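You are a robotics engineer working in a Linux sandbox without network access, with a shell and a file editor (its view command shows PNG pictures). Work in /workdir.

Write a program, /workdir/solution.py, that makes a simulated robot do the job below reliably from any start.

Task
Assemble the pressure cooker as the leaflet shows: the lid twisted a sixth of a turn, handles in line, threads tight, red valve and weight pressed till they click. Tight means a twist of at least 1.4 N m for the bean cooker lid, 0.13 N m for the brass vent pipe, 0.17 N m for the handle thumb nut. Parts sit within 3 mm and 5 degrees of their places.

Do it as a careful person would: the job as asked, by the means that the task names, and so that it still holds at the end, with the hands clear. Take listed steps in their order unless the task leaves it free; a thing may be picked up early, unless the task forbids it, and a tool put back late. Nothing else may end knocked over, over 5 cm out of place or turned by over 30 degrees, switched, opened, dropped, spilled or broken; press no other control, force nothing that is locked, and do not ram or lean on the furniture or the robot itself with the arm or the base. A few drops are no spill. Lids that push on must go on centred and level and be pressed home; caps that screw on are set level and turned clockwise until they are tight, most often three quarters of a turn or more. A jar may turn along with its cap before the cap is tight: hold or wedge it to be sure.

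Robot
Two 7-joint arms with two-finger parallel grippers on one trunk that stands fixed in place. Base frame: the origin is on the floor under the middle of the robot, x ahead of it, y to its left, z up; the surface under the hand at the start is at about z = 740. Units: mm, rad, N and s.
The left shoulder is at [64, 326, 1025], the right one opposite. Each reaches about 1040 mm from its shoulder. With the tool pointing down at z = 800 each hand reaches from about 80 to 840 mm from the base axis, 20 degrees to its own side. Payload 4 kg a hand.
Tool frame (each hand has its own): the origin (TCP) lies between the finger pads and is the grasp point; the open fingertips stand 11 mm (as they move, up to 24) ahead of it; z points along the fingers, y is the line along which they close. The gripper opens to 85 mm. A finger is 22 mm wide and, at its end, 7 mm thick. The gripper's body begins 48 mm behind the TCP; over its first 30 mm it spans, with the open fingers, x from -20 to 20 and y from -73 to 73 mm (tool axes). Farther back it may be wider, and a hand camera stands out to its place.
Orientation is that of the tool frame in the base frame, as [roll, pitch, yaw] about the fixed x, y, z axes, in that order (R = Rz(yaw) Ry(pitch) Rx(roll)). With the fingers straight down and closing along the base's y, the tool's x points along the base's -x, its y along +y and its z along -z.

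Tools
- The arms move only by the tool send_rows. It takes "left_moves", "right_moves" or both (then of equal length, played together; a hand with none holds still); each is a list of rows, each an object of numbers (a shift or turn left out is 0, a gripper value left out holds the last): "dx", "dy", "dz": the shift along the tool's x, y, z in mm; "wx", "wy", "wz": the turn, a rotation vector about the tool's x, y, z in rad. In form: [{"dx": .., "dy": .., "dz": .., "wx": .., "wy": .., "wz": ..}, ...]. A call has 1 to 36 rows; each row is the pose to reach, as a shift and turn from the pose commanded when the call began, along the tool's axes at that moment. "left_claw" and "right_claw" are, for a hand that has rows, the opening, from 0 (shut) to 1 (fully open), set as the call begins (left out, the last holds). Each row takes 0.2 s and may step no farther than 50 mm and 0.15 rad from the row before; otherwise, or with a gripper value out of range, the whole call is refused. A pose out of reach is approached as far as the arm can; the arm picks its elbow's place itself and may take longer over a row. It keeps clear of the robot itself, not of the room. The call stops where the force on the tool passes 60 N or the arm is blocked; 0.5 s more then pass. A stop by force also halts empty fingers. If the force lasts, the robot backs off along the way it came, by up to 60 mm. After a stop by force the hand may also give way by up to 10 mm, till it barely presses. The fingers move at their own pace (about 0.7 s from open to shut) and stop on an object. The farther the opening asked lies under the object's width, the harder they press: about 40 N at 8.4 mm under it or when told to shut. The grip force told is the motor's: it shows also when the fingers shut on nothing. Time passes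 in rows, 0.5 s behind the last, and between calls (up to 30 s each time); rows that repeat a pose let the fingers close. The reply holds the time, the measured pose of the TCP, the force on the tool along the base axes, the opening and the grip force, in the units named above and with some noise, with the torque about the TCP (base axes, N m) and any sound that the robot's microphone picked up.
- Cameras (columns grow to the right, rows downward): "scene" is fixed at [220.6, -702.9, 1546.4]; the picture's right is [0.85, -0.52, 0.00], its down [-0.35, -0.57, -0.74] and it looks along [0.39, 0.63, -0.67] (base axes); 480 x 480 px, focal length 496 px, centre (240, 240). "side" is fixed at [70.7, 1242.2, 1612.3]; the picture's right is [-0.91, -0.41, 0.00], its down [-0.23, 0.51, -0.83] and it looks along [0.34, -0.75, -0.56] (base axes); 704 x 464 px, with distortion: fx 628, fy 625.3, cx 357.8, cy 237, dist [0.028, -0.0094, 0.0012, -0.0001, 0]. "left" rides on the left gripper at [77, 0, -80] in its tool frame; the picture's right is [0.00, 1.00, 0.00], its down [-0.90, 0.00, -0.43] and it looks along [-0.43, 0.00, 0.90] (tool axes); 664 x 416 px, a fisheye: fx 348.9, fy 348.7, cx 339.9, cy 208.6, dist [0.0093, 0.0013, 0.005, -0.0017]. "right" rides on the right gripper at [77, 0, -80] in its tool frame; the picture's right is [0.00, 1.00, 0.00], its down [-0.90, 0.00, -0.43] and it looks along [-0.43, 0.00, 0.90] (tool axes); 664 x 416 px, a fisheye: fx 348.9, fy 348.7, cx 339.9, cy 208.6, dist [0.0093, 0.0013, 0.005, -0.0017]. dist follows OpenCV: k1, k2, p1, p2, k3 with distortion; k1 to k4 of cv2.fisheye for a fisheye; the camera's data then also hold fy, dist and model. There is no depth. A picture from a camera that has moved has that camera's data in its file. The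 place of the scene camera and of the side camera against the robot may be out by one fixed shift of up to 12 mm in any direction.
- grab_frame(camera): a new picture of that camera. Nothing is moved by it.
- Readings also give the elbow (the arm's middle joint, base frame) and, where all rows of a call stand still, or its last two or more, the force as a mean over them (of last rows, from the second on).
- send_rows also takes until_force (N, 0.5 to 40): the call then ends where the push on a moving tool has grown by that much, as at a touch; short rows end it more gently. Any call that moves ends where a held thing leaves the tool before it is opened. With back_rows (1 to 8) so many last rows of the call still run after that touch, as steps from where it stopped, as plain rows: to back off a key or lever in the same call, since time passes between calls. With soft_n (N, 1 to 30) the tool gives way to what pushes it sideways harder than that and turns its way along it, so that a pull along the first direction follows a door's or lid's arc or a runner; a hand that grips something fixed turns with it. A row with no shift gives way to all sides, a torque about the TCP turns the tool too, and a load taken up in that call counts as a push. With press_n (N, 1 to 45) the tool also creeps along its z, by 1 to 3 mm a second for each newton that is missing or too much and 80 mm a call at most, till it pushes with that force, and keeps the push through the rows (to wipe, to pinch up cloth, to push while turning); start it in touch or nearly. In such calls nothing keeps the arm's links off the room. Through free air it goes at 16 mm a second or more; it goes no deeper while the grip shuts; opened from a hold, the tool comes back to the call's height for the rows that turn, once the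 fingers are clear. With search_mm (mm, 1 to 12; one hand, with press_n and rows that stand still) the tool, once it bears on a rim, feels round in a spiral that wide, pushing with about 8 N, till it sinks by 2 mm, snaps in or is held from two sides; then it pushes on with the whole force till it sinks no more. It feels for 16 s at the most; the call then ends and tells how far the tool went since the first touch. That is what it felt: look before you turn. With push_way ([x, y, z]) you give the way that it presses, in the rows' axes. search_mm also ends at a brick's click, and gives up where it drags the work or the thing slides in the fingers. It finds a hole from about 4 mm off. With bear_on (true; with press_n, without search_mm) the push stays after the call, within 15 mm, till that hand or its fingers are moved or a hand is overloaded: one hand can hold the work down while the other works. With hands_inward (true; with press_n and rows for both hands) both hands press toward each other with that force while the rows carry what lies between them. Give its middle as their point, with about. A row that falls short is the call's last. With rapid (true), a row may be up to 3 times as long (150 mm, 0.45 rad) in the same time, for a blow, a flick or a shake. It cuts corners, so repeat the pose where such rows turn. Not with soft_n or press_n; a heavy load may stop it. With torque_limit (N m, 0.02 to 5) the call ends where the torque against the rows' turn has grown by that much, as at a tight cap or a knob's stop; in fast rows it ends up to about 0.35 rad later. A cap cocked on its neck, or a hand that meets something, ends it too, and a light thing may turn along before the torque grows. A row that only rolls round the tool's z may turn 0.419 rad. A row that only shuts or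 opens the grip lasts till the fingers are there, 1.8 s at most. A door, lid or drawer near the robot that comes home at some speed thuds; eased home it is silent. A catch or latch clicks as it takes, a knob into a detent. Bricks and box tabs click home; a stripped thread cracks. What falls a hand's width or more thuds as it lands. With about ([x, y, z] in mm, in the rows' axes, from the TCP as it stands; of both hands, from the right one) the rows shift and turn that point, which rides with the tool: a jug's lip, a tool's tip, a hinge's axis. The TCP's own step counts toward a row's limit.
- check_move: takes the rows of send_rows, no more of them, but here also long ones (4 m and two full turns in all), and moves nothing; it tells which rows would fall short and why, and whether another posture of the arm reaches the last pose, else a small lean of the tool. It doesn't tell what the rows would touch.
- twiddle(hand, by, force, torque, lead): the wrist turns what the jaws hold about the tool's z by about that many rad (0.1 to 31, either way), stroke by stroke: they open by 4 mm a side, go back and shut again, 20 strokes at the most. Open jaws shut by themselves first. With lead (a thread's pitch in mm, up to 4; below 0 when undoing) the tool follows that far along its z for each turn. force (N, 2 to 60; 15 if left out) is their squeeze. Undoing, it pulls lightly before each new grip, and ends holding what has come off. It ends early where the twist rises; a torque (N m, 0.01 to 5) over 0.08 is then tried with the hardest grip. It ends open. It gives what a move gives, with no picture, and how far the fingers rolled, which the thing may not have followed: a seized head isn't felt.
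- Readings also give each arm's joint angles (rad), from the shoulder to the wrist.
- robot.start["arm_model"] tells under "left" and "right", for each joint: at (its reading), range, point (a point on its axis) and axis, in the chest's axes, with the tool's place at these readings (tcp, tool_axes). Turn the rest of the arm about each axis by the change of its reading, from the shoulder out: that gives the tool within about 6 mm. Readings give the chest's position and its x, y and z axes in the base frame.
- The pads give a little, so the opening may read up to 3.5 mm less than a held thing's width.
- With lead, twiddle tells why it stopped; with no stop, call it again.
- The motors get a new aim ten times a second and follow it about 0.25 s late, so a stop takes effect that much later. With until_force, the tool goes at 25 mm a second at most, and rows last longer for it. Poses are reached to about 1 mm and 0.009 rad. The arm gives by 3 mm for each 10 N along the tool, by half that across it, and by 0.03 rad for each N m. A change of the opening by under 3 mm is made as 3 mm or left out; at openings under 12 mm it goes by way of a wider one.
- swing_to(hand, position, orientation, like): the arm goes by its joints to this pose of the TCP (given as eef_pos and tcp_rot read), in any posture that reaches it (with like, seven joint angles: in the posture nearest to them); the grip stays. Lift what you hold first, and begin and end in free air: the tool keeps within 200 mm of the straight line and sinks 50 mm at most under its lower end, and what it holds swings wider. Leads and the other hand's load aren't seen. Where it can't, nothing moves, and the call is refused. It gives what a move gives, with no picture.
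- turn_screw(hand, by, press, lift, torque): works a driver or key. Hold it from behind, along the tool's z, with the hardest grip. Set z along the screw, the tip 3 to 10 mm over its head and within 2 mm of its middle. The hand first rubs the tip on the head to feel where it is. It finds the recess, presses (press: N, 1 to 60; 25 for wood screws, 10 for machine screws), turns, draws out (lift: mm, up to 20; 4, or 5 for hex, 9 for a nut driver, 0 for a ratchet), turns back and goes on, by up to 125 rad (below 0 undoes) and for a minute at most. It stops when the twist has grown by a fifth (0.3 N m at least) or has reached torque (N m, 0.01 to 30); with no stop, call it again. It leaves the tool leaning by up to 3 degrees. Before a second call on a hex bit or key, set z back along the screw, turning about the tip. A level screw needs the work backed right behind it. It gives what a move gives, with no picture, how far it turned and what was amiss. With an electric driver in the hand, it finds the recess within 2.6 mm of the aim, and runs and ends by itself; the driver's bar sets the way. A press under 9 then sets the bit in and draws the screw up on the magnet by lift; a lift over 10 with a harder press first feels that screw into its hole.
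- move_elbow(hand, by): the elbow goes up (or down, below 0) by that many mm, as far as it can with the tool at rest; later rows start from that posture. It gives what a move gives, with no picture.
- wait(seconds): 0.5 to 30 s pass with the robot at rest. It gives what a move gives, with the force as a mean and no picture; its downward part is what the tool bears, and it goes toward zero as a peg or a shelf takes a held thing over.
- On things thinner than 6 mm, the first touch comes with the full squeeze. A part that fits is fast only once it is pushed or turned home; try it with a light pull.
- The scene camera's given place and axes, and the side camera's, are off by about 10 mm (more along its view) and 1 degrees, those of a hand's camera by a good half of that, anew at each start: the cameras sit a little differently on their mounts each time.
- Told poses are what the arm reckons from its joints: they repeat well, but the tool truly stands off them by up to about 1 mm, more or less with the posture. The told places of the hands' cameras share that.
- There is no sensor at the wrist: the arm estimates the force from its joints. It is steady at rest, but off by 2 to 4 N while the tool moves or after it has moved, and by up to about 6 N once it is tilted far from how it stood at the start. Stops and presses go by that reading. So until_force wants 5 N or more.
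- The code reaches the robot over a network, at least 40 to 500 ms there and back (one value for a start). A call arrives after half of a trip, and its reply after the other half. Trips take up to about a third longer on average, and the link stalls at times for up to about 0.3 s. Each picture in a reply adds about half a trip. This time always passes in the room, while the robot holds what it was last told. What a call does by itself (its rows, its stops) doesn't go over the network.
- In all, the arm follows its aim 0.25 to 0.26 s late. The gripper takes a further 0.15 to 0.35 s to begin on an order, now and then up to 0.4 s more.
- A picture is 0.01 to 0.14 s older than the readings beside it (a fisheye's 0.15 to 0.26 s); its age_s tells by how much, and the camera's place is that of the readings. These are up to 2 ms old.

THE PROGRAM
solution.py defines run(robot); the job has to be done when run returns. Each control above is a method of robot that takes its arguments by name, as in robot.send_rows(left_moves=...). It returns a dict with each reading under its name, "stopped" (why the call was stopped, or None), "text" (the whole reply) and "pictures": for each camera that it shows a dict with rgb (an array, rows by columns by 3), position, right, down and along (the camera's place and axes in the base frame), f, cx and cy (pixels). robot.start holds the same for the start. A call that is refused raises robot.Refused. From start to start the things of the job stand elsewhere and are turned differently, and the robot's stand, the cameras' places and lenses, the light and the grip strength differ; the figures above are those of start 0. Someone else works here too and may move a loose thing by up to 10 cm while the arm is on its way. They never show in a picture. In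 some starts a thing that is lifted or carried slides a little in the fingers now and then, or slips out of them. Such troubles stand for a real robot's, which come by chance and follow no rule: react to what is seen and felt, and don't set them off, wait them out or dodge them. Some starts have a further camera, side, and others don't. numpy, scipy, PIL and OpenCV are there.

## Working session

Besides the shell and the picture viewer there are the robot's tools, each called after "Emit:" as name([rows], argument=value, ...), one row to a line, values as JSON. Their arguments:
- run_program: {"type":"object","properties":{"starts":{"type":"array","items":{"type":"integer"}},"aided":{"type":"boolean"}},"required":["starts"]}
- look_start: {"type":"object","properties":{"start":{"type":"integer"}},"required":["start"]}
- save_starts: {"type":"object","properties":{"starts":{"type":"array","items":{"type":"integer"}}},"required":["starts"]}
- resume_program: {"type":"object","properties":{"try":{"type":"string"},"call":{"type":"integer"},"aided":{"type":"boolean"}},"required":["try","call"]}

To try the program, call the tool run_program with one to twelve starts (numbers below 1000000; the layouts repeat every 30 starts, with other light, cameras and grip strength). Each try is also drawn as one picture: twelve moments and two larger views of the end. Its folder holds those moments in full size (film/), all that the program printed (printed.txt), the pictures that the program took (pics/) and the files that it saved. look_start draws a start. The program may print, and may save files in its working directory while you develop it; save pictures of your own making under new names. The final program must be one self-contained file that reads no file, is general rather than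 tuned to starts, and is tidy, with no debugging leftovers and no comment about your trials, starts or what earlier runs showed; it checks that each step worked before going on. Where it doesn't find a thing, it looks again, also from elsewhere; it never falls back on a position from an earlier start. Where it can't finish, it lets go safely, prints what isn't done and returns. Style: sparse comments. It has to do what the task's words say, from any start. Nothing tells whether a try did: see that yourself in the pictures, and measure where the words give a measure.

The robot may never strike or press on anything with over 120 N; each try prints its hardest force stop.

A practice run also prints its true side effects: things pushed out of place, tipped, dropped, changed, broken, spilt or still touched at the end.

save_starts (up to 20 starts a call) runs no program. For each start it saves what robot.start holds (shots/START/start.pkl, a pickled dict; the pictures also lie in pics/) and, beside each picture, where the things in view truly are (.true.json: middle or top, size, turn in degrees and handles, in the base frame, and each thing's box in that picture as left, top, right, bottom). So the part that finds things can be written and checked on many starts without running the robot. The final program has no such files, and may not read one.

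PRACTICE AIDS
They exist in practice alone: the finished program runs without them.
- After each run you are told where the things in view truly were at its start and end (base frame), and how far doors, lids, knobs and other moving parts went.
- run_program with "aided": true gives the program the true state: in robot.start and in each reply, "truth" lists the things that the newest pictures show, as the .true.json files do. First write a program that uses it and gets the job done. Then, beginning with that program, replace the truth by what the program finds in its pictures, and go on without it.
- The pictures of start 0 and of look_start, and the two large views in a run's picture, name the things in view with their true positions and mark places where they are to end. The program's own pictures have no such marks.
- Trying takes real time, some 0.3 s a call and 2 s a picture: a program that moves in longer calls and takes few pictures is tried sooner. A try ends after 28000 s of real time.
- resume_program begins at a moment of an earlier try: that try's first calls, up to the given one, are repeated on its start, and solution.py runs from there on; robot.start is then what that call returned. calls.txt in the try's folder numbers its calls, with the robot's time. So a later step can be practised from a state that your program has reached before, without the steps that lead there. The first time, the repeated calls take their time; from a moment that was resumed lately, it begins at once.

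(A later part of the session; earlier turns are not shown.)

Emit:
run_program(starts=[0,1,2,3,5,6,8,9,10,11,12,13], aided=true)

```text
start 0: the program ran to its end; ended at 1566 s after 656 calls; force stops 0; side effects: none; picture: runs/046_start0/film.png
truly, at the start (base frame, mm): bean cooker pot middle [642.0, 86.0, 801.0], turned -82.0 degrees; cooker sealing ring middle [673.0, -304.0, 745.0], turned 55.0 degrees; cooker lid handle middle [444.0, 255.0, 749.0], turned 78.0 degrees; valve washer middle [437.0, -97.0, 759.0], turned -87.0 degrees; bean cooker lid middle [648.0, 481.0, 773.0], turned -107.0 degrees; handle thumb nut middle [467.0, -173.0, 756.0], turned -87.0 degrees; red safety valve middle [585.0, -384.0, 750.0], turned 62.0 degrees; brass vent pipe middle [700.0, -346.0, 749.0], turned 47.0 degrees; valve weight middle [642.0, -290.0, 759.0], turned 2.0 degrees; valve board middle [440.0, -152.0, 753.0], turned -87.0 degrees
truly, at the end (base frame, mm): bean cooker pot middle [555.0, 11.0, 801.0], turned -81.0 degrees; cooker sealing ring middle [544.0, 82.0, 862.0], turned 106.0 degrees; cooker lid handle middle [568.0, -68.0, 900.0], turned -81.0 degrees; valve washer middle [553.0, -391.0, 741.0], turned 114.0 degrees; bean cooker lid middle [549.0, 53.0, 888.0], turned -81.0 degrees; handle thumb nut middle [556.0, 8.0, 915.0], turned -80.0 degrees; red safety valve middle [535.0, 136.0, 897.0], turned -156.0 degrees; brass vent pipe middle [700.0, -346.0, 749.0], turned 47.0 degrees; valve weight middle [642.0, -290.0, 759.0], turned 2.0 degrees
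#381 the right arm row 14 (right hand): the held thing left the tool.
#409 the right arm row 5 (right hand): the held thing left the tool.
#542 the washer is not held as it was taken.
#566 the jaws missed the washer.
#591 the jaws missed the washer.
#630 the jaws missed the washer.
#649 the jaws missed the washer.
#656 Not done: the washer, the pipe, the weight, taking the hands away.
cpu 87 lid 1/-0/0 han 0/0 nut 0/1 val 1/0 was 473/-157 pip 455/-168 wei 384/-170

start 1: the program ran to its end; ended at 1884 s after 771 calls; force stops 0; side effects: none; picture: runs/046_start1/film.png
truly, at the start (base frame, mm): bean cooker pot middle [689.0, 6.0, 801.0], turned -97.0 degrees; cooker sealing ring middle [686.0, -366.0, 745.0], turned -81.0 degrees; cooker lid handle middle [505.0, 169.0, 749.0], turned 98.0 degrees; valve washer middle [490.0, -134.0, 759.0], turned -87.0 degrees; bean cooker lid middle [777.0, 425.0, 773.0], turned 40.0 degrees; handle thumb nut middle [471.0, -318.0, 756.0], turned 161.0 degrees; red safety valve middle [639.0, -381.0, 750.0], turned -104.0 degrees; brass vent pipe middle [700.0, -401.0, 749.0], turned 3.0 degrees; valve weight middle [627.0, -491.0, 756.0], turned 156.0 degrees; valve board middle [494.0, -189.0, 753.0], turned -87.0 degrees
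truly, at the end (base frame, mm): bean cooker pot middle [586.0, -18.0, 801.0], turned -81.0 degrees; cooker sealing ring middle [575.0, 52.0, 862.0], turned -43.0 degrees; cooker lid handle middle [598.0, -97.0, 900.0], turned -81.0 degrees; valve washer middle [576.0, 53.0, 899.0], turned -27.0 degrees; bean cooker lid middle [580.0, 24.0, 888.0], turned -81.0 degrees; handle thumb nut middle [587.0, -21.0, 915.0], turned 169.0 degrees; red safety valve middle [567.0, 107.0, 897.0], turned -66.0 degrees; brass vent pipe middle [575.0, 53.0, 918.0], turned -64.0 degrees; valve weight middle [575.0, 53.0, 930.0], turned 142.0 degrees; valve board middle [494.0, -189.0, 753.0], turned -87.0 degrees
#153 the left arm row 4 (left hand): the held thing left the tool.
#529 the right arm row 12 (right hand): the held thing left the tool.
#660 the right arm row 8 (right hand): the held thing left the tool.
#688 the right arm row 7 (right hand): the held thing left the tool.
#771 The cooker is assembled.
cpu 120 lid 1/-0/0 han 1/0 nut 0/1 val 0/0 was 1/1 pip 1/1 wei 1/0

start 2: the program ran to its end; ended at 398 s after 179 calls; force stops 0; side effects: none; picture: runs/046_start2/film.png
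truly, at the start (base frame, mm): bean cooker pot middle [708.0, -99.0, 801.0], turned -99.0 degrees; cooker sealing ring middle [780.0, -418.0, 745.0], turned -9.0 degrees; cooker lid handle middle [483.0, 74.0, 749.0], turned -79.0 degrees; valve washer middle [515.0, -245.0, 759.0], turned -90.0 degrees; bean cooker lid middle [691.0, 318.0, 773.0], turned -116.0 degrees; handle thumb nut middle [472.0, -417.0, 752.0], turned -22.0 degrees; red safety valve middle [448.0, -221.0, 750.0], turned -9.0 degrees; brass vent pipe middle [857.0, -436.0, 750.0], turned 179.0 degrees; valve weight middle [472.0, -138.0, 756.0], turned -40.0 degrees; valve board middle [515.0, -300.0, 753.0], turned -90.0 degrees
truly, at the end (base frame, mm): bean cooker pot middle [598.0, -47.0, 801.0], turned -83.0 degrees; cooker sealing ring middle [780.0, -418.0, 745.0], turned -9.0 degrees; cooker lid handle middle [510.0, 240.0, 749.0], turned -60.0 degrees; valve washer middle [515.0, -245.0, 759.0], turned -90.0 degrees; bean cooker lid middle [691.0, 318.0, 773.0], turned -116.0 degrees; handle thumb nut middle [472.0, -417.0, 752.0], turned -22.0 degrees; red safety valve middle [448.0, -221.0, 750.0], turned -9.0 degrees; brass vent pipe middle [857.0, -436.0, 750.0], turned 179.0 degrees; valve weight middle [472.0, -138.0, 756.0], turned -40.0 degrees; valve board middle [515.0, -300.0, 753.0], turned -90.0 degrees
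#120 no grip on the pipe was found.
#133 no grip on the pipe was found.
#146 no grip on the pipe was found.
#159 no grip on the pipe was found.
#172 no grip on the pipe was found.
#179 Not done: the ring, the lid, the handle, the nut, the valve, the washer, the pipe, the weight, taking the hand
cpu 37 lid 340/-116/-33 han 201/-36 nut 722/-47 val 675/-32 was 619/-24 pip 795/-52 wei 535/-58

start 3: the program ran to its end; ended at 441 s after 187 calls; force stops 0; side effects: none; picture: runs/046_start3/film.png
truly, at the start (base frame, mm): bean cooker pot middle [745.0, -20.0, 801.0], turned -104.0 degrees; cooker sealing ring middle [733.0, -373.0, 745.0], turned -75.0 degrees; cooker lid handle middle [542.0, 103.0, 749.0], turned -76.0 degrees; valve washer middle [545.0, -117.0, 759.0], turned -88.0 degrees; bean cooker lid middle [738.0, 416.0, 773.0], turned 121.0 degrees; handle thumb nut middle [658.0, -408.0, 753.0], turned 12.0 degrees; red safety valve middle [740.0, -357.0, 750.0], turned 92.0 degrees; brass vent pipe middle [694.0, -305.0, 750.0], turned -44.0 degrees; valve weight middle [573.0, -445.0, 756.0], turned 112.0 degrees; valve board middle [547.0, -172.0, 753.0], turned -88.0 degrees
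truly, at the end (base frame, mm): bean cooker pot middle [533.0, 26.0, 801.0], turned -119.0 degrees; cooker sealing ring middle [733.0, -373.0, 745.0], turned -75.0 degrees; cooker lid handle middle [645.0, -165.0, 749.0], turned 90.0 degrees; valve washer middle [545.0, -117.0, 759.0], turned -88.0 degrees; bean cooker lid middle [738.0, 416.0, 773.0], turned 121.0 degrees; handle thumb nut middle [658.0, -408.0, 753.0], turned 12.0 degrees; red safety valve middle [740.0, -357.0, 750.0], turned 92.0 degrees; brass vent pipe middle [694.0, -305.0, 750.0], turned -44.0 degrees; valve weight middle [573.0, -445.0, 756.0], turned 112.0 degrees
#128 no grip on the pipe was found.
#141 no grip on the pipe was found.
#154 no grip on the pipe was found.
#167 no grip on the pipe was found.
#180 no grip on the pipe was found.
#187 Not done: the ring, the lid, the handle, the nut, the valve, the washer, the pipe, the weight, taking the hand
cpu 70 lid 355/-116/-120 han 700/-36 nut 865/-46 val 702/-32 was 549/-24 pip 699/-52 wei 855/-58

start 5: the program ran to its end; ended at 2792 s after 1168 calls; force stops 0; side effects: none; picture: runs/046_start5/film.png
truly, at the start (base frame, mm): bean cooker pot middle [651.0, -19.0, 801.0], turned -96.0 degrees; cooker sealing ring middle [826.0, -387.0, 745.0], turned -123.0 degrees; cooker lid handle middle [432.0, 84.0, 749.0], turned -99.0 degrees; valve washer middle [451.0, -184.0, 759.0], turned -82.0 degrees; bean cooker lid middle [671.0, 408.0, 773.0], turned 115.0 degrees; handle thumb nut middle [602.0, -382.0, 746.0], turned 97.0 degrees; red safety valve middle [494.0, -446.0, 750.0], turned 27.0 degrees; brass vent pipe middle [439.0, -269.0, 759.0], turned 93.0 degrees; valve weight middle [863.0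, -230.0, 759.0], turned 12.0 degrees; valve board middle [459.0, -239.0, 753.0], turned -82.0 degrees
truly, at the end (base frame, mm): bean cooker pot middle [566.0, -38.0, 801.0], turned -94.0 degrees; cooker sealing ring middle [571.0, 33.0, 862.0], turned -84.0 degrees; cooker lid handle middle [562.0, -118.0, 900.0], turned -93.0 degrees; valve washer middle [571.0, 33.0, 899.0], turned -68.0 degrees; bean cooker lid middle [569.0, 4.0, 888.0], turned -93.0 degrees; handle thumb nut middle [567.0, -42.0, 915.0], turned 88.0 degrees; red safety valve middle [574.0, 88.0, 897.0], turned 93.0 degrees; brass vent pipe middle [571.0, 33.0, 918.0], turned 0.0 degrees; valve weight middle [863.0, -230.0, 759.0], turned 11.0 degrees; valve board middle [459.0, -239.0, 753.0], turned -82.0 degrees
#101 the right arm row 6 (right hand): the held thing left the tool.
#193 the weight was not found.
#266 the left arm row 5 (left hand): the held thing left the tool.
#427 the right arm row 5 (right hand): the held thing left the tool.
#897 the weight was not found.
#963 the weight was not found.
#1029 the weight was not found.
#1095 the weight was not found.
#1161 the weight was not found.
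#1168 Not done: the weight, taking the hands away.
cpu 262 lid 1/-0/1 han 1/0 nut 0/1 val 1/0 was 0/1 pip 0/1 wei 393/-170

start 6: the program ran to its end; ended at 2885 s after 1217 calls; force stops 0; side effects: pc weight on the floor; picture: runs/046_start6/film.png
truly, at the start (base frame, mm): bean cooker pot middle [650.0, -82.0, 801.0], turned -90.0 degrees; cooker sealing ring middle [696.0, -433.0, 745.0], turned -77.0 degrees; cooker lid handle middle [481.0, 98.0, 749.0], turned -82.0 degrees; valve washer middle [499.0, -249.0, 759.0], turned -91.0 degrees; bean cooker lid middle [693.0, 297.0, 773.0], turned 156.0 degrees; handle thumb nut middle [593.0, -452.0, 752.0], turned 134.0 degrees; red safety valve middle [794.0, -151.0, 750.0], turned 52.0 degrees; brass vent pipe middle [717.0, -321.0, 749.0], turned 1.0 degrees; valve weight middle [591.0, -317.0, 756.0], turned -136.0 degrees; valve board middle [498.0, -304.0, 753.0], turned -91.0 degrees
truly, at the end (base frame, mm): bean cooker pot middle [568.0, -35.0, 801.0], turned -85.0 degrees; cooker sealing ring middle [561.0, 36.0, 862.0], turned -32.0 degrees; cooker lid handle middle [576.0, -114.0, 900.0], turned -85.0 degrees; valve washer middle [563.0, 36.0, 899.0], turned -67.0 degrees; bean cooker lid middle [565.0, 7.0, 888.0], turned -85.0 degrees; handle thumb nut middle [568.0, -39.0, 915.0], turned -179.0 degrees; red safety valve middle [558.0, 91.0, 897.0], turned 84.0 degrees; brass vent pipe middle [562.0, 36.0, 918.0], turned -5.0 degrees; valve weight middle [911.0, 1384.0, 15.0], turned 42.0 degrees; valve board middle [498.0, -304.0, 753.0], turned -91.0 degrees
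#278 the left arm row 3 (left hand): the held thing left the tool.
#342 the left arm row 6 (left hand): the held thing left the tool.
#597 the nut did not get tight.
#793 the right arm row 5 (right hand): the held thing left the tool.
#942 there is no free place for the weight.
#945 there is no free place for the weight.
#1014 the weight was not found.
#1017 there is no free place for the weight.
#1063 the right arm row 4 (right hand): the held thing left the tool.
#1143 the weight was not found.
#1210 the weight was not found.
#1217 Not done: the weight, taking the hands away.
cpu 213 lid 1/-0/0 han 1/0 nut 1/1 val 0/0 was 1/1 pip 0/1 wei 1392/-914

start 8: the program ran to its end; ended at 1481 s after 560 calls; force stops 0; side effects: none; picture: runs/046_start8/film.png
truly, at the start (base frame, mm): bean cooker pot middle [738.0, -131.0, 801.0], turned -85.0 degrees; cooker sealing ring middle [744.0, -478.0, 745.0], turned -91.0 degrees; cooker lid handle middle [554.0, 3.0, 749.0], turned -110.0 degrees; valve washer middle [542.0, -323.0, 759.0], turned -88.0 degrees; bean cooker lid middle [727.0, 251.0, 773.0], turned 4.0 degrees; handle thumb nut middle [745.0, -382.0, 756.0], turned -79.0 degrees; red safety valve middle [519.0, -182.0, 750.0], turned 155.0 degrees; brass vent pipe middle [673.0, -491.0, 751.0], turned 43.0 degrees; valve weight middle [536.0, -514.0, 766.0], turned -47.0 degrees; valve board middle [544.0, -378.0, 753.0], turned -88.0 degrees
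truly, at the end (base frame, mm): bean cooker pot middle [581.0, -71.0, 801.0], turned -83.0 degrees; cooker sealing ring middle [572.0, 2.0, 862.0], turned -53.0 degrees; cooker lid handle middle [591.0, -149.0, 900.0], turned -83.0 degrees; valve washer middle [573.0, 1.0, 899.0], turned -56.0 degrees; bean cooker lid middle [576.0, -29.0, 888.0], turned -83.0 degrees; handle thumb nut middle [582.0, -74.0, 915.0], turned -60.0 degrees; red safety valve middle [566.0, 55.0, 897.0], turned -58.0 degrees; brass vent pipe middle [544.0, -624.0, 749.0], turned 60.0 degrees; valve weight middle [536.0, -514.0, 766.0], turned -47.0 degrees; valve board middle [544.0, -378.0, 753.0], turned -88.0 degrees
#497 the washer is not home.
#511 no grip on the washer was found.
#525 no grip on the washer was found.
#539 no grip on the washer was found.
#553 no grip on the washer was found.
#560 Not done: the washer, the pipe, the weight, taking the hands away.
cpu 181 lid 0/-0/0 han 2/0 nut 1/1 val 1/0 was 1/1 pip 624/-168 wei 515/-164

start 9: the program ran to its end; ended at 1575 s after 606 calls; force stops 0; side effects: none; picture: runs/046_start9/film.png
truly, at the start (base frame, mm): bean cooker pot middle [759.0, 65.0, 801.0], turned -83.0 degrees; cooker sealing ring middle [775.0, -251.0, 745.0], turned -84.0 degrees; cooker lid handle middle [587.0, 231.0, 749.0], turned -99.0 degrees; valve washer middle [561.0, -110.0, 759.0], turned -89.0 degrees; bean cooker lid middle [705.0, 511.0, 773.0], turned 79.0 degrees; handle thumb nut middle [782.0, -355.0, 752.0], turned 66.0 degrees; red safety valve middle [693.0, -293.0, 760.0], turned 166.0 degrees; brass vent pipe middle [511.0, 18.0, 749.0], turned -27.0 degrees; valve weight middle [549.0, -268.0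, 766.0], turned 23.0 degrees; valve board middle [562.0, -165.0, 753.0], turned -89.0 degrees
truly, at the end (base frame, mm): bean cooker pot middle [577.0, 17.0, 801.0], turned -65.0 degrees; cooker sealing ring middle [547.0, 81.0, 862.0], turned -42.0 degrees; cooker lid handle middle [612.0, -55.0, 900.0], turned -64.0 degrees; valve washer middle [547.0, 81.0, 899.0], turned -117.0 degrees; bean cooker lid middle [559.0, 55.0, 888.0], turned -64.0 degrees; handle thumb nut middle [579.0, 14.0, 915.0], turned 118.0 degrees; red safety valve middle [523.0, 131.0, 897.0], turned -146.0 degrees; brass vent pipe middle [540.0, 630.0, 758.0], turned 150.0 degrees; valve weight middle [549.0, -268.0, 766.0], turned 23.0 degrees
#271 the left arm row 3 (left hand): the held thing left the tool.
#512 no grip on the washer was found.
#557 the washer is not home.
#571 no grip on the washer was found.
#585 no grip on the washer was found.
#599 no grip on the washer was found.
#606 Not done: the washer, the pipe, the weight, taking the hands away.
cpu 192 lid 1/-0/1 han 1/0 nut 0/1 val 1/0 was 1/1 pip 549/-159 wei 349/-164

start 10: the program ran to its end; ended at 1725 s after 680 calls; force stops 0; side effects: none; picture: runs/046_start10/film.png
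truly, at the start (base frame, mm): bean cooker pot middle [703.0, 113.0, 801.0], turned -100.0 degrees; cooker sealing ring middle [707.0, -344.0, 745.0], turned -146.0 degrees; cooker lid handle middle [520.0, 257.0, 749.0], turned 77.0 degrees; valve washer middle [515.0, -95.0, 759.0], turned -90.0 degrees; bean cooker lid middle [678.0, 560.0, 773.0], turned 14.0 degrees; handle thumb nut middle [464.0, -169.0, 746.0], turned 159.0 degrees; red safety valve middle [463.0, -338.0, 750.0], turned 92.0 degrees; brass vent pipe middle [549.0, -291.0, 759.0], turned -64.0 degrees; valve weight middle [693.0, -364.0, 755.0], turned -161.0 degrees; valve board middle [515.0, -150.0, 753.0], turned -90.0 degrees
truly, at the end (base frame, mm): bean cooker pot middle [548.0, 38.0, 801.0], turned -69.0 degrees; cooker sealing ring middle [522.0, 104.0, 862.0], turned -93.0 degrees; cooker lid handle middle [577.0, -36.0, 900.0], turned -68.0 degrees; valve washer middle [522.0, 104.0, 899.0], turned 43.0 degrees; bean cooker lid middle [532.0, 77.0, 888.0], turned -69.0 degrees; handle thumb nut middle [549.0, 34.0, 915.0], turned -171.0 degrees; red safety valve middle [502.0, 156.0, 897.0], turned 146.0 degrees; brass vent pipe middle [522.0, 104.0, 918.0], turned -65.0 degrees; valve weight middle [522.0, 104.0, 930.0], turned -160.0 degrees
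#213 the left arm row 3 (left hand): the held thing left the tool.
#680 The cooker is assembled.
cpu 110 lid 1/-0/0 han 1/0 nut 1/1 val 1/0 was 0/1 pip 0/1 wei 0/0

start 11: the program ran to its end; ended at 1334 s after 566 calls; force stops 0; side effects: none; picture: runs/046_start11/film.png
truly, at the start (base frame, mm): bean cooker pot middle [701.0, -138.0, 801.0], turned -85.0 degrees; cooker sealing ring middle [750.0, -581.0, 745.0], turned 79.0 degrees; cooker lid handle middle [513.0, -27.0, 749.0], turned 105.0 degrees; valve washer middle [529.0, -238.0, 759.0], turned -91.0 degrees; bean cooker lid middle [723.0, 208.0, 773.0], turned 87.0 degrees; handle thumb nut middle [547.0, -477.0, 746.0], turned -165.0 degrees; red safety valve middle [741.0, -382.0, 750.0], turned 148.0 degrees; brass vent pipe middle [580.0, -548.0, 749.0], turned -88.0 degrees; valve weight middle [793.0, -377.0, 756.0], turned -48.0 degrees; valve board middle [529.0, -293.0, 753.0], turned -91.0 degrees
truly, at the end (base frame, mm): bean cooker pot middle [572.0, -69.0, 801.0], turned -67.0 degrees; cooker sealing ring middle [545.0, -3.0, 862.0], turned 136.0 degrees; cooker lid handle middle [604.0, -142.0, 900.0], turned -67.0 degrees; valve washer middle [544.0, -3.0, 899.0], turned -31.0 degrees; bean cooker lid middle [556.0, -30.0, 888.0], turned -67.0 degrees; handle thumb nut middle [574.0, -72.0, 915.0], turned -142.0 degrees; red safety valve middle [523.0, 48.0, 897.0], turned 114.0 degrees; brass vent pipe middle [580.0, -548.0, 749.0], turned -88.0 degrees; valve weight middle [793.0, -377.0, 756.0], turned -48.0 degrees; valve board middle [529.0, -293.0, 753.0], turned -91.0 degrees
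#201 the left arm row 3 (left hand): the held thing left the tool.
#503 the washer is not home.
#517 no grip on the washer was found.
#531 no grip on the washer was found.
#545 no grip on the washer was found.
#559 no grip on the washer was found.
#566 Not done: the washer, the pipe, the weight, taking the hands away.
cpu 190 lid 1/-0/0 han 1/0 nut 0/1 val 1/0 was 1/1 pip 546/-168 wei 449/-174

start 12: the program ran to its end; ended at 1987 s after 767 calls; force stops 0; side effects: none; picture: runs/046_start12/film.png
truly, at the start (base frame, mm): bean cooker pot middle [650.0, -132.0, 801.0], turned -90.0 degrees; cooker sealing ring middle [764.0, -524.0, 745.0], turned 0.0 degrees; cooker lid handle middle [500.0, 134.0, 749.0], turned 95.0 degrees; valve washer middle [515.0, -295.0, 759.0], turned -90.0 degrees; bean cooker lid middle [688.0, 234.0, 773.0], turned 109.0 degrees; handle thumb nut middle [625.0, -605.0, 746.0], turned 14.0 degrees; red safety valve middle [451.0, -351.0, 750.0], turned -156.0 degrees; brass vent pipe middle [449.0, -426.0, 749.0], turned -105.0 degrees; valve weight middle [707.0, -358.0, 756.0], turned 151.0 degrees; valve board middle [515.0, -350.0, 753.0], turned -90.0 degrees
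truly, at the end (base frame, mm): bean cooker pot middle [566.0, -61.0, 801.0], turned -86.0 degrees; cooker sealing ring middle [561.0, 10.0, 862.0], turned 52.0 degrees; cooker lid handle middle [571.0, -142.0, 900.0], turned -86.0 degrees; valve washer middle [561.0, 11.0, 899.0], turned -85.0 degrees; bean cooker lid middle [563.0, -19.0, 888.0], turned -86.0 degrees; handle thumb nut middle [566.0, -64.0, 915.0], turned 62.0 degrees; red safety valve middle [558.0, 65.0, 897.0], turned -120.0 degrees; brass vent pipe middle [562.0, 10.0, 918.0], turned 106.0 degrees; valve weight middle [562.0, 10.0, 930.0], turned -34.0 degrees; valve board middle [515.0, -350.0, 753.0], turned -90.0 degrees
#618 the right arm row 9 (right hand): the held thing left the tool.
#708 the weight is not held as it was taken.
#767 The cooker is assembled.
cpu 106 lid 0/-0/0 han 1/0 nut 1/1 val 1/0 was 1/1 pip 1/1 wei 1/0

start 13: the program ran to its end; ended at 1869 s after 807 calls; force stops 0; side effects: none; picture: runs/046_start13/film.png
truly, at the start (base frame, mm): bean cooker pot middle [695.0, -35.0, 801.0], turned -93.0 degrees; cooker sealing ring middle [696.0, -374.0, 745.0], turned -101.0 degrees; cooker lid handle middle [524.0, 179.0, 749.0], turned -104.0 degrees; valve washer middle [524.0, -151.0, 759.0], turned -91.0 degrees; bean cooker lid middle [729.0, 351.0, 773.0], turned 175.0 degrees; handle thumb nut middle [844.0, -392.0, 746.0], turned 26.0 degrees; red safety valve middle [620.0, -244.0, 750.0], turned -140.0 degrees; brass vent pipe middle [454.0, -406.0, 749.0], turned 94.0 degrees; valve weight middle [743.0, -296.0, 766.0], turned -177.0 degrees; valve board middle [523.0, -206.0, 753.0], turned -91.0 degrees
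truly, at the end (base frame, mm): bean cooker pot middle [535.0, 82.0, 801.0], turned -83.0 degrees; cooker sealing ring middle [526.0, 154.0, 862.0], turned -61.0 degrees; cooker lid handle middle [546.0, 3.0, 900.0], turned -83.0 degrees; valve washer middle [526.0, 153.0, 899.0], turned -60.0 degrees; bean cooker lid middle [529.0, 124.0, 888.0], turned -83.0 degrees; handle thumb nut middle [535.0, 79.0, 915.0], turned 49.0 degrees; red safety valve middle [519.0, 207.0, 897.0], turned 65.0 degrees; brass vent pipe middle [454.0, -406.0, 749.0], turned 94.0 degrees; valve weight middle [540.0, -495.0, 756.0], turned 143.0 degrees; valve board middle [523.0, -206.0, 753.0], turned -91.0 degrees
#522 the valve is not home.
#552 the left arm row 5 (left hand): the held thing left the tool.
#598 the left arm row 6 (left hand): the held thing left the tool.
#744 the washer is not home.
#758 no grip on the washer was found.
#772 no grip on the washer was found.
#786 no grip on the washer was found.
#800 no grip on the washer was found.
#807 Not done: the washer, the pipe, the weight, taking the hands away.
cpu 253 lid 1/-0/0 han 2/0 nut 1/1 val 0/0 was 1/1 pip 563/-168 wei 648/-174
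```

```bash
cd /workdir; grep -H wrench runs/046_*/log.txt | sed 's/runs.046_start//; s/.log.txt: *wrench//'
```

```text
0 False -12 -11 -8 -3 -5 | 33 33 38 44 40 30 40 29 28 13 7 6 4 -3 -1 6 26 44 45 43 28 26 13 3 4 2 -4
1 False 6 8 8 7 6 | 27 28 35 45 45 35 35 28 24 39 24 23 17 14 9 -3 12 30 33 31 32 22 25 11 25 17 11
1 False 1 -4 -4 -4 0 | 7 6 0 -10 -5 -2 -8 1 16 9 21 21 42 45 46 43 37 30 28 27 26 28 24 20 16 17 -1
10 False 2 -2 13 -14 1 | 30 35 16 13 19 31 30 32 38 41 44 27 40 35 32 23 22 20 6 24 23 20 -3 32 15 31 42
10 False 7 15 12 4 18 | 22 18 22 20 4 2 1 14 4 4 23 34 33 34 39 68 46 41 34 35 38 36 38 49 52 57 20
11 False -3 6 12 14 5 | 21 17 15 14 -2 0 0 15 33 47 25 41 52 28 30 19 26 16 17 15 7 13 3 19 19 36 36
12 False -5 -5 -8 -7 -8 | 3 21 21 15 12 23 7 11 2 3 -4 16 25 32 26 31 33 37 32 22 26 19 10 2 -4 -14 -15
12 False -17 -18 -23 -26 -29 | -20 -23 -18 -25 -25 -31 -21 -21 -16 -7 4 15 2 3 7 23 30 31 17 11 16 15 4 17 0 7 -5
12 False -4 -7 -5 -4 -8 | 29 37 28 30 28 24 7 4 -12 -18 -18 -27 -24 -29 -41 -20 8 35 24 15 23 13 31 24 31 28 25
13 False 2 0 -3 -8 -8 | -18 -4 -6 18 13 22 27 26 37 20 36 26 25 -2 5 -9 -1 -16 -13 -25 4 29 40 33 19 17 24
5 False -10 -10 -1 -13 -13 | 2 13 20 17 22 24 19 19 10 13 4 14 10 2 6 -4 -4 6 18 35 20 19 16 16 8 12 13
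5 False -4 -5 -5 -5 -10 | -2 -7 -4 -5 -11 8 11 26 26 14 10 7 5 0 1 6 -2 -8 2 21 22 29 27 16 18 17 20
5 False -3 3 0 -7 -11 | 8 9 8 -5 -5 4 15 21 45 17 25 14 26 9 -6 -3 -2 -5 -5 17 30 32 23 26 16 23 12
5 False -6 -9 -8 -7 3 | 14 5 3 -2 -5 -11 -20 5 16 14 21 32 47 43 41 32 29 27 25 16 22 6 7 8 10 9 0
6 False -13 -7 -7 -1 -6 | 12 9 0 -3 4 5 15 22 32 29 28 13 19 18 17 10 22 6 -3 -7 -3 20 22 21 17 27 8
6 False -9 -3 -14 1 -18 | 19 15 15 22 15 7 1 4 -6 17 17 10 25 23 27 19 11 1 18 -10 -4 -6 -9 7 31 34 25
6 False -2 -2 -14 -18 -1 | 26 21 18 10 14 13 7 6 -8 -2 1 32 28 25 17 13 11 12 3 6 -9 -13 -4 14 30 31 21
6 False -9 3 2 -9 5 | 28 29 13 16 24 12 4 4 1 1 0 13 19 34 18 26 23 5 23 -3 15 -2 4 -8 -1 25 25
6 False -1 -6 -8 -14 -1 | 36 17 15 5 0 14 7 12 15 -1 -11 5 -1 17 7 8 5 16 7 4 10 -4 -1 -17 4 18 35
6 False -9 -12 -11 0 -7 | -5 5 8 3 -5 -14 -8 -5 -13 6 1 24 20 22 20 37 24 18 21 22 19 19 29 17 8 7 9
8 False -8 -13 -15 -9 -7 | 6 13 18 14 23 23 30 31 43 36 35 26 24 14 23 5 -2 0 -15 -6 6 24 22 17 15 12 12
9 False 5 0 -6 1 3 | 6 4 -3 13 3 6 21 25 23 21 32 26 22 23 34 26 11 17 10 7 4 -22 -2 19 32 46 43
```

```bash
cd /workdir; for s in 8 9 11 13 1 5 10 12; do echo "$s: $(grep -E 'miss washer|load' runs/046_start$s/log.txt | grep -B1 -A2 -m1 'miss washer 0.0' | grep -v 'washer 0.0 0.0' | cut -c1-90 | tr '\n' ' ')"; done; for f in runs/04[126]_*/log.txt; do grep -B8 -h 'Setback.*held thing' $f | awk '/^   grip/{n=$2} /held thing left the tool; the commanded/&&/^  #/{match($0,/p\[[^]]*\]/); p=substr($0,RSTART,RLENGTH); match($0,/row [0-9]+/); printf "%s %s %s; ", n, p, substr($0,RSTART,RLENGTH); n="?"}'; done; echo; S=1 dev/L 046 6 860 1070; S=1 dev/L 046 13 470 560
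```

```text
8:    load [-0.4  0.  19.8] yaw -15.0 tilt 179.6 err [-0.6  0.3 -0.9] [#484 t1276.3]    miss washer inf -1.1    miss washer inf -1.1 
9:    load [-1.8  0.  22.1] yaw -31.6 tilt 159.9 err [ 0.3 -0.8 -1.5] [#544 t1404.0]    miss washer inf -0.8    miss washer inf -0.8 
11:    load [ 0.1 -0.  19.2] yaw -119.8 tilt 179.9 err [0.6 0.3 1.1] [#490 t1146.9]    miss washer inf -0.7    miss washer inf -0.7 
13:    load [-0.2 -0.  15.8] yaw -74.9 tilt 179.8 err [ 0.6 -0.6 -0.6] [#721 t1672.1]    miss washer inf -0.4    miss washer inf -0.4 
1:    load [ 0.1  0.  19.9] yaw -45.0 tilt 179.6 err [-0.4 -0.4  0. ] [#461 t1134.6]    miss washer 0.0 -0.0    miss washer 0.9 -0.3    load [-0.2 -0.  26.8] yaw 90.1 tilt 179.6 err [ 0.3  0.  -0.1] [#564 t1351.4] 
5:    load [ 0.2  0.  19.7] yaw -164.9 tilt 179.8 err [ 0.2  0.2 -0.7] [#681 t1613.4]    miss washer 0.4 -0.3    load [ 0.2 -0.  29.6] yaw 75.0 tilt 179.8 err [ 0.2  0.2 -0.1] [#757 t1788.1] 
10:    load [-0.3  0.  19.9] yaw 165.2 tilt 179.8 err [-0.9 -0.5 -0.4] [#471 t1176.8]    miss washer 0.7 -0.2    load [ 0.1  0.  26.3] yaw 89.7 tilt 179.7 err [-0.4 -0.4  0.2] [#529 t1309.4] 
12:    load [-0.3 -0.  16.1] yaw -14.6 tilt 179.9 err [-0.1 -0.2 -0.4] [#430 t1137.9]    miss washer 0.5 -0.6    load [-0.6 -0.  27. ] yaw 90.0 tilt 179.6 err [ 0.3 -0.1 -0.1] [#484 t1265.1] 
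pipe p[594.5,-231.6,972.0] row 13; valve p[554.0,-382.4,817.5] row 14; valve p[555.1,-378.2,799.0] row 5; lid p[739.9,403.6,939.1] row 4; pipe p[526.5,-372.3,972.3] row 12; weight p[618.2,-397.0,949.3] row 8; weight p[738.1,-459.1,813.9] row 7;  p[554.8,34.6,918.3] row 3;  p[575.3,-71.7,921.8] row 3; weight p[657.5,-233.4,946.3] row 9;  p[593.1,445.3,1058.0] row 5; valve p[588.1,472.6,810.1] row 6; ring p[692.5,-244.5,877.5] row 6; lid p[684.1,380.8,846.5] row 5; nut p[602.1,-382.3,925.3] row 5;  p[572.2,-39.0,922.8] row 3; handle p[517.8,296.0,812.0] row 6; pipe p[507.3,-562.4,816.7] row 5; ? p[613.5,-433.0,1025.2] row 4;  p[580.5,12.5,923.1] row 3; 
   examine lid: [560.8  34.7 855.6] yaw -84.7 tilt 0.0 err [-0.6 -1.2  0.6] 0.3 [#861 t2017.6]
   miss pipe 0.1 2.3
== tighten pipe [#861 t2017.6]
   miss pipe 0.1 2.3
   wrench False -9 -12 -11 0 -7 | -5 5 8 3 -5 -14 -8 -5 -13 6 1 24 20 22 20 37 24 18 21 22 19 19 29 17 8 7 9
   miss pipe 0.0 -0.0
   examine lid: [562.   36.  856.3] yaw -85.0 tilt 0.0 err [-0.5  0.1  1.3] -0.0 [#927 t2201.9]
   miss pipe 0.2 -0.7
== mount weight [#927 t2201.9]
   miss weight inf -141.8
== insert weight [#927 t2201.9]
   examine weight: [ 589.9 -317.8  771. ] yaw -138.3 tilt 180.0 err [-1.2 -0.8 -0.9] [#935 t2227.5]
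   grip weight right [ 592.8 -318.   765.4] yaw -3.3 tilt 150.0 w31.6 o47.6 final False gap 31.6 held [-5.3  0.  -3.5] yaw 130.9 tilt 29.9 [#941 t2242.8]
== put right [#942 t2244.9]
Setback: there is no free place for the weight.
== recover  [#942 t2244.9]
== put right [#945 t2250.0]
Setback: there is no free place for the weight.
== mount weight [#945 t2250.0]
   miss weight inf inf
== insert weight [#945 t2250.0]
== sweep  [#945 t2250.0]
   examine weight: NONE leads ['[ 953.1 -147.8  752.9] yaw -177.3 tilt 75.7'] guess [ 886.7 -203.6  749.2] yaw -0.2 tilt 49.9 true c[875.0, -212.0, 815.0] s[32.0, 32.0, 3
   examine weight: NONE leads [] guess [ 953.1 -147.8  752.9] yaw -177.3 tilt 75.7 true c[894.0, -158.0, 830.0] s[32.0, 32.0, 32.0] yaw -25.0 [#976 t2318.7]
   examine weight: NONE leads [] guess [ 890.5 -147.5  745.2] yaw 154.0 tilt 28.9 true c[862.0, -150.0, 815.0] s[32.0, 32.0, 32.0] yaw 145.0 [#982 t2332.5]
== sweep  [#982 t2332.5]
   examine weight: NONE leads [] guess [ 897.2 -128.9  745. ] yaw -154.5 tilt 25.2 true c[868.0, -134.0, 813.0] s[32.0, 32.0, 32.0] yaw -20.0 [#1008 t2397.5]
   examine weight: NONE leads [] guess [877.3 -71.7 770.6] yaw 25.9 tilt 131.0 true c[844.0, -83.0, 814.0] s[32.0, 32.0, 32.0] yaw 151.0 [#1014 t2410.9]
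Setback: the weight was not found.
== recover  [#1014 t2410.9]
== put right [#1017 t2418.3]
Setback: there is no free place for the weight.
== mount weight [#1017 t2418.3]
   miss weight inf inf
== insert weight [#1017 t2418.3]
== sweep  [#1017 t2418.3]
   examine weight: NONE leads [] guess [ 883.4 -151.1  771.1] yaw -129.0 tilt 136.4 true c[858.0, -149.0, 836.0] s[32.0, 32.0, 32.0] yaw 148.0 [#1043 t2477.8]
== sweep  [#1043 t2477.8]
Setback: the right arm was stopped: row 4: the held thing left the tool; the commanded pose is now the measured one.
== recover  [#1063 t2530.7]
== mount weight [#1070 t2541.8]
   miss weight 468.0 -174.8
== insert weight [#1070 t2541.8]
   grip valve right [ 613.7 -408.   764.9] yaw 89.2 tilt 145.0 w17.5 o33.5 final False gap 18.0 held [-10.4  -0.   28.2] yaw 136.2 tilt 121.8 [#475 t1132.4]
== put right [#476 t1134.3]
   examine valve: [ 645.4 -360.5  740.1] yaw 30.9 tilt 0.0 err [ 0.4 -0.5  0.2] [#489 t1161.0]
   grip valve right [ 645.4 -360.5  774. ] yaw 0.9 tilt 180.0 w17.5 o33.5 final True gap 18.0 held [-0.4  0.  34.5] yaw -30.0 tilt 179.9 [#495 t1172.7]
   examine lid: [547.8  76.7 855.9] yaw -76.7 tilt 0.0 err [-0.6 -0.5  0.9] 0.3 [#503 t1190.2]
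   load [-0.4  0.  34.2] yaw -30.0 tilt 179.9 err [ 0.2 -0.3  0.4] [#505 t1195.8]
   feel -> 6.5 [#509 t1201.4]
== press right [#509 t1201.4]
   miss valve 0.0 0.0
   examine lid: [547.2  76.8 855.7] yaw -76.4 tilt 0.0 err [ 0.2 -0.3  0.7] -0.4 [#522 t1225.6]
   miss valve inf -0.0
Setback: the valve is not home.
== recover  [#522 t1225.6]
== mount valve [#530 t1242.8]
   miss valve inf -0.0
== insert valve [#530 t1242.8]
   examine valve: [534.2 130.9 887.5] yaw -75.9 tilt 0.0 err [ 0.2 -0.1  0.6] [#537 t1286.9]
   grip valve left [534.2 130.9 921.4] yaw -15.9 tilt 180.0 w17.5 o33.5 final True gap 17.6 held [ 0.   0.  33.5] yaw 59.7 tilt 180.0 [#543 t1299.8]
   examine lid: NONE leads [] guess [547.2  76.8 855.7] yaw -76.4 tilt 0.0 true c[558.0, 60.0, 899.0] s[272.0, 214.0, 66.0] yaw -73.0 [#550 t1313.9]
== sweep  [#550 t1313.9]
Setback: the left arm was stopped: row 5: the held thing left the tool; the commanded pose is now the measured one.
== recover  [#552 t1328.2]
== mount valve [#559 t1338.1]
   miss valve inf inf
== insert valve [#559 t1338.1]
== sweep  [#559 t1338.1]
```

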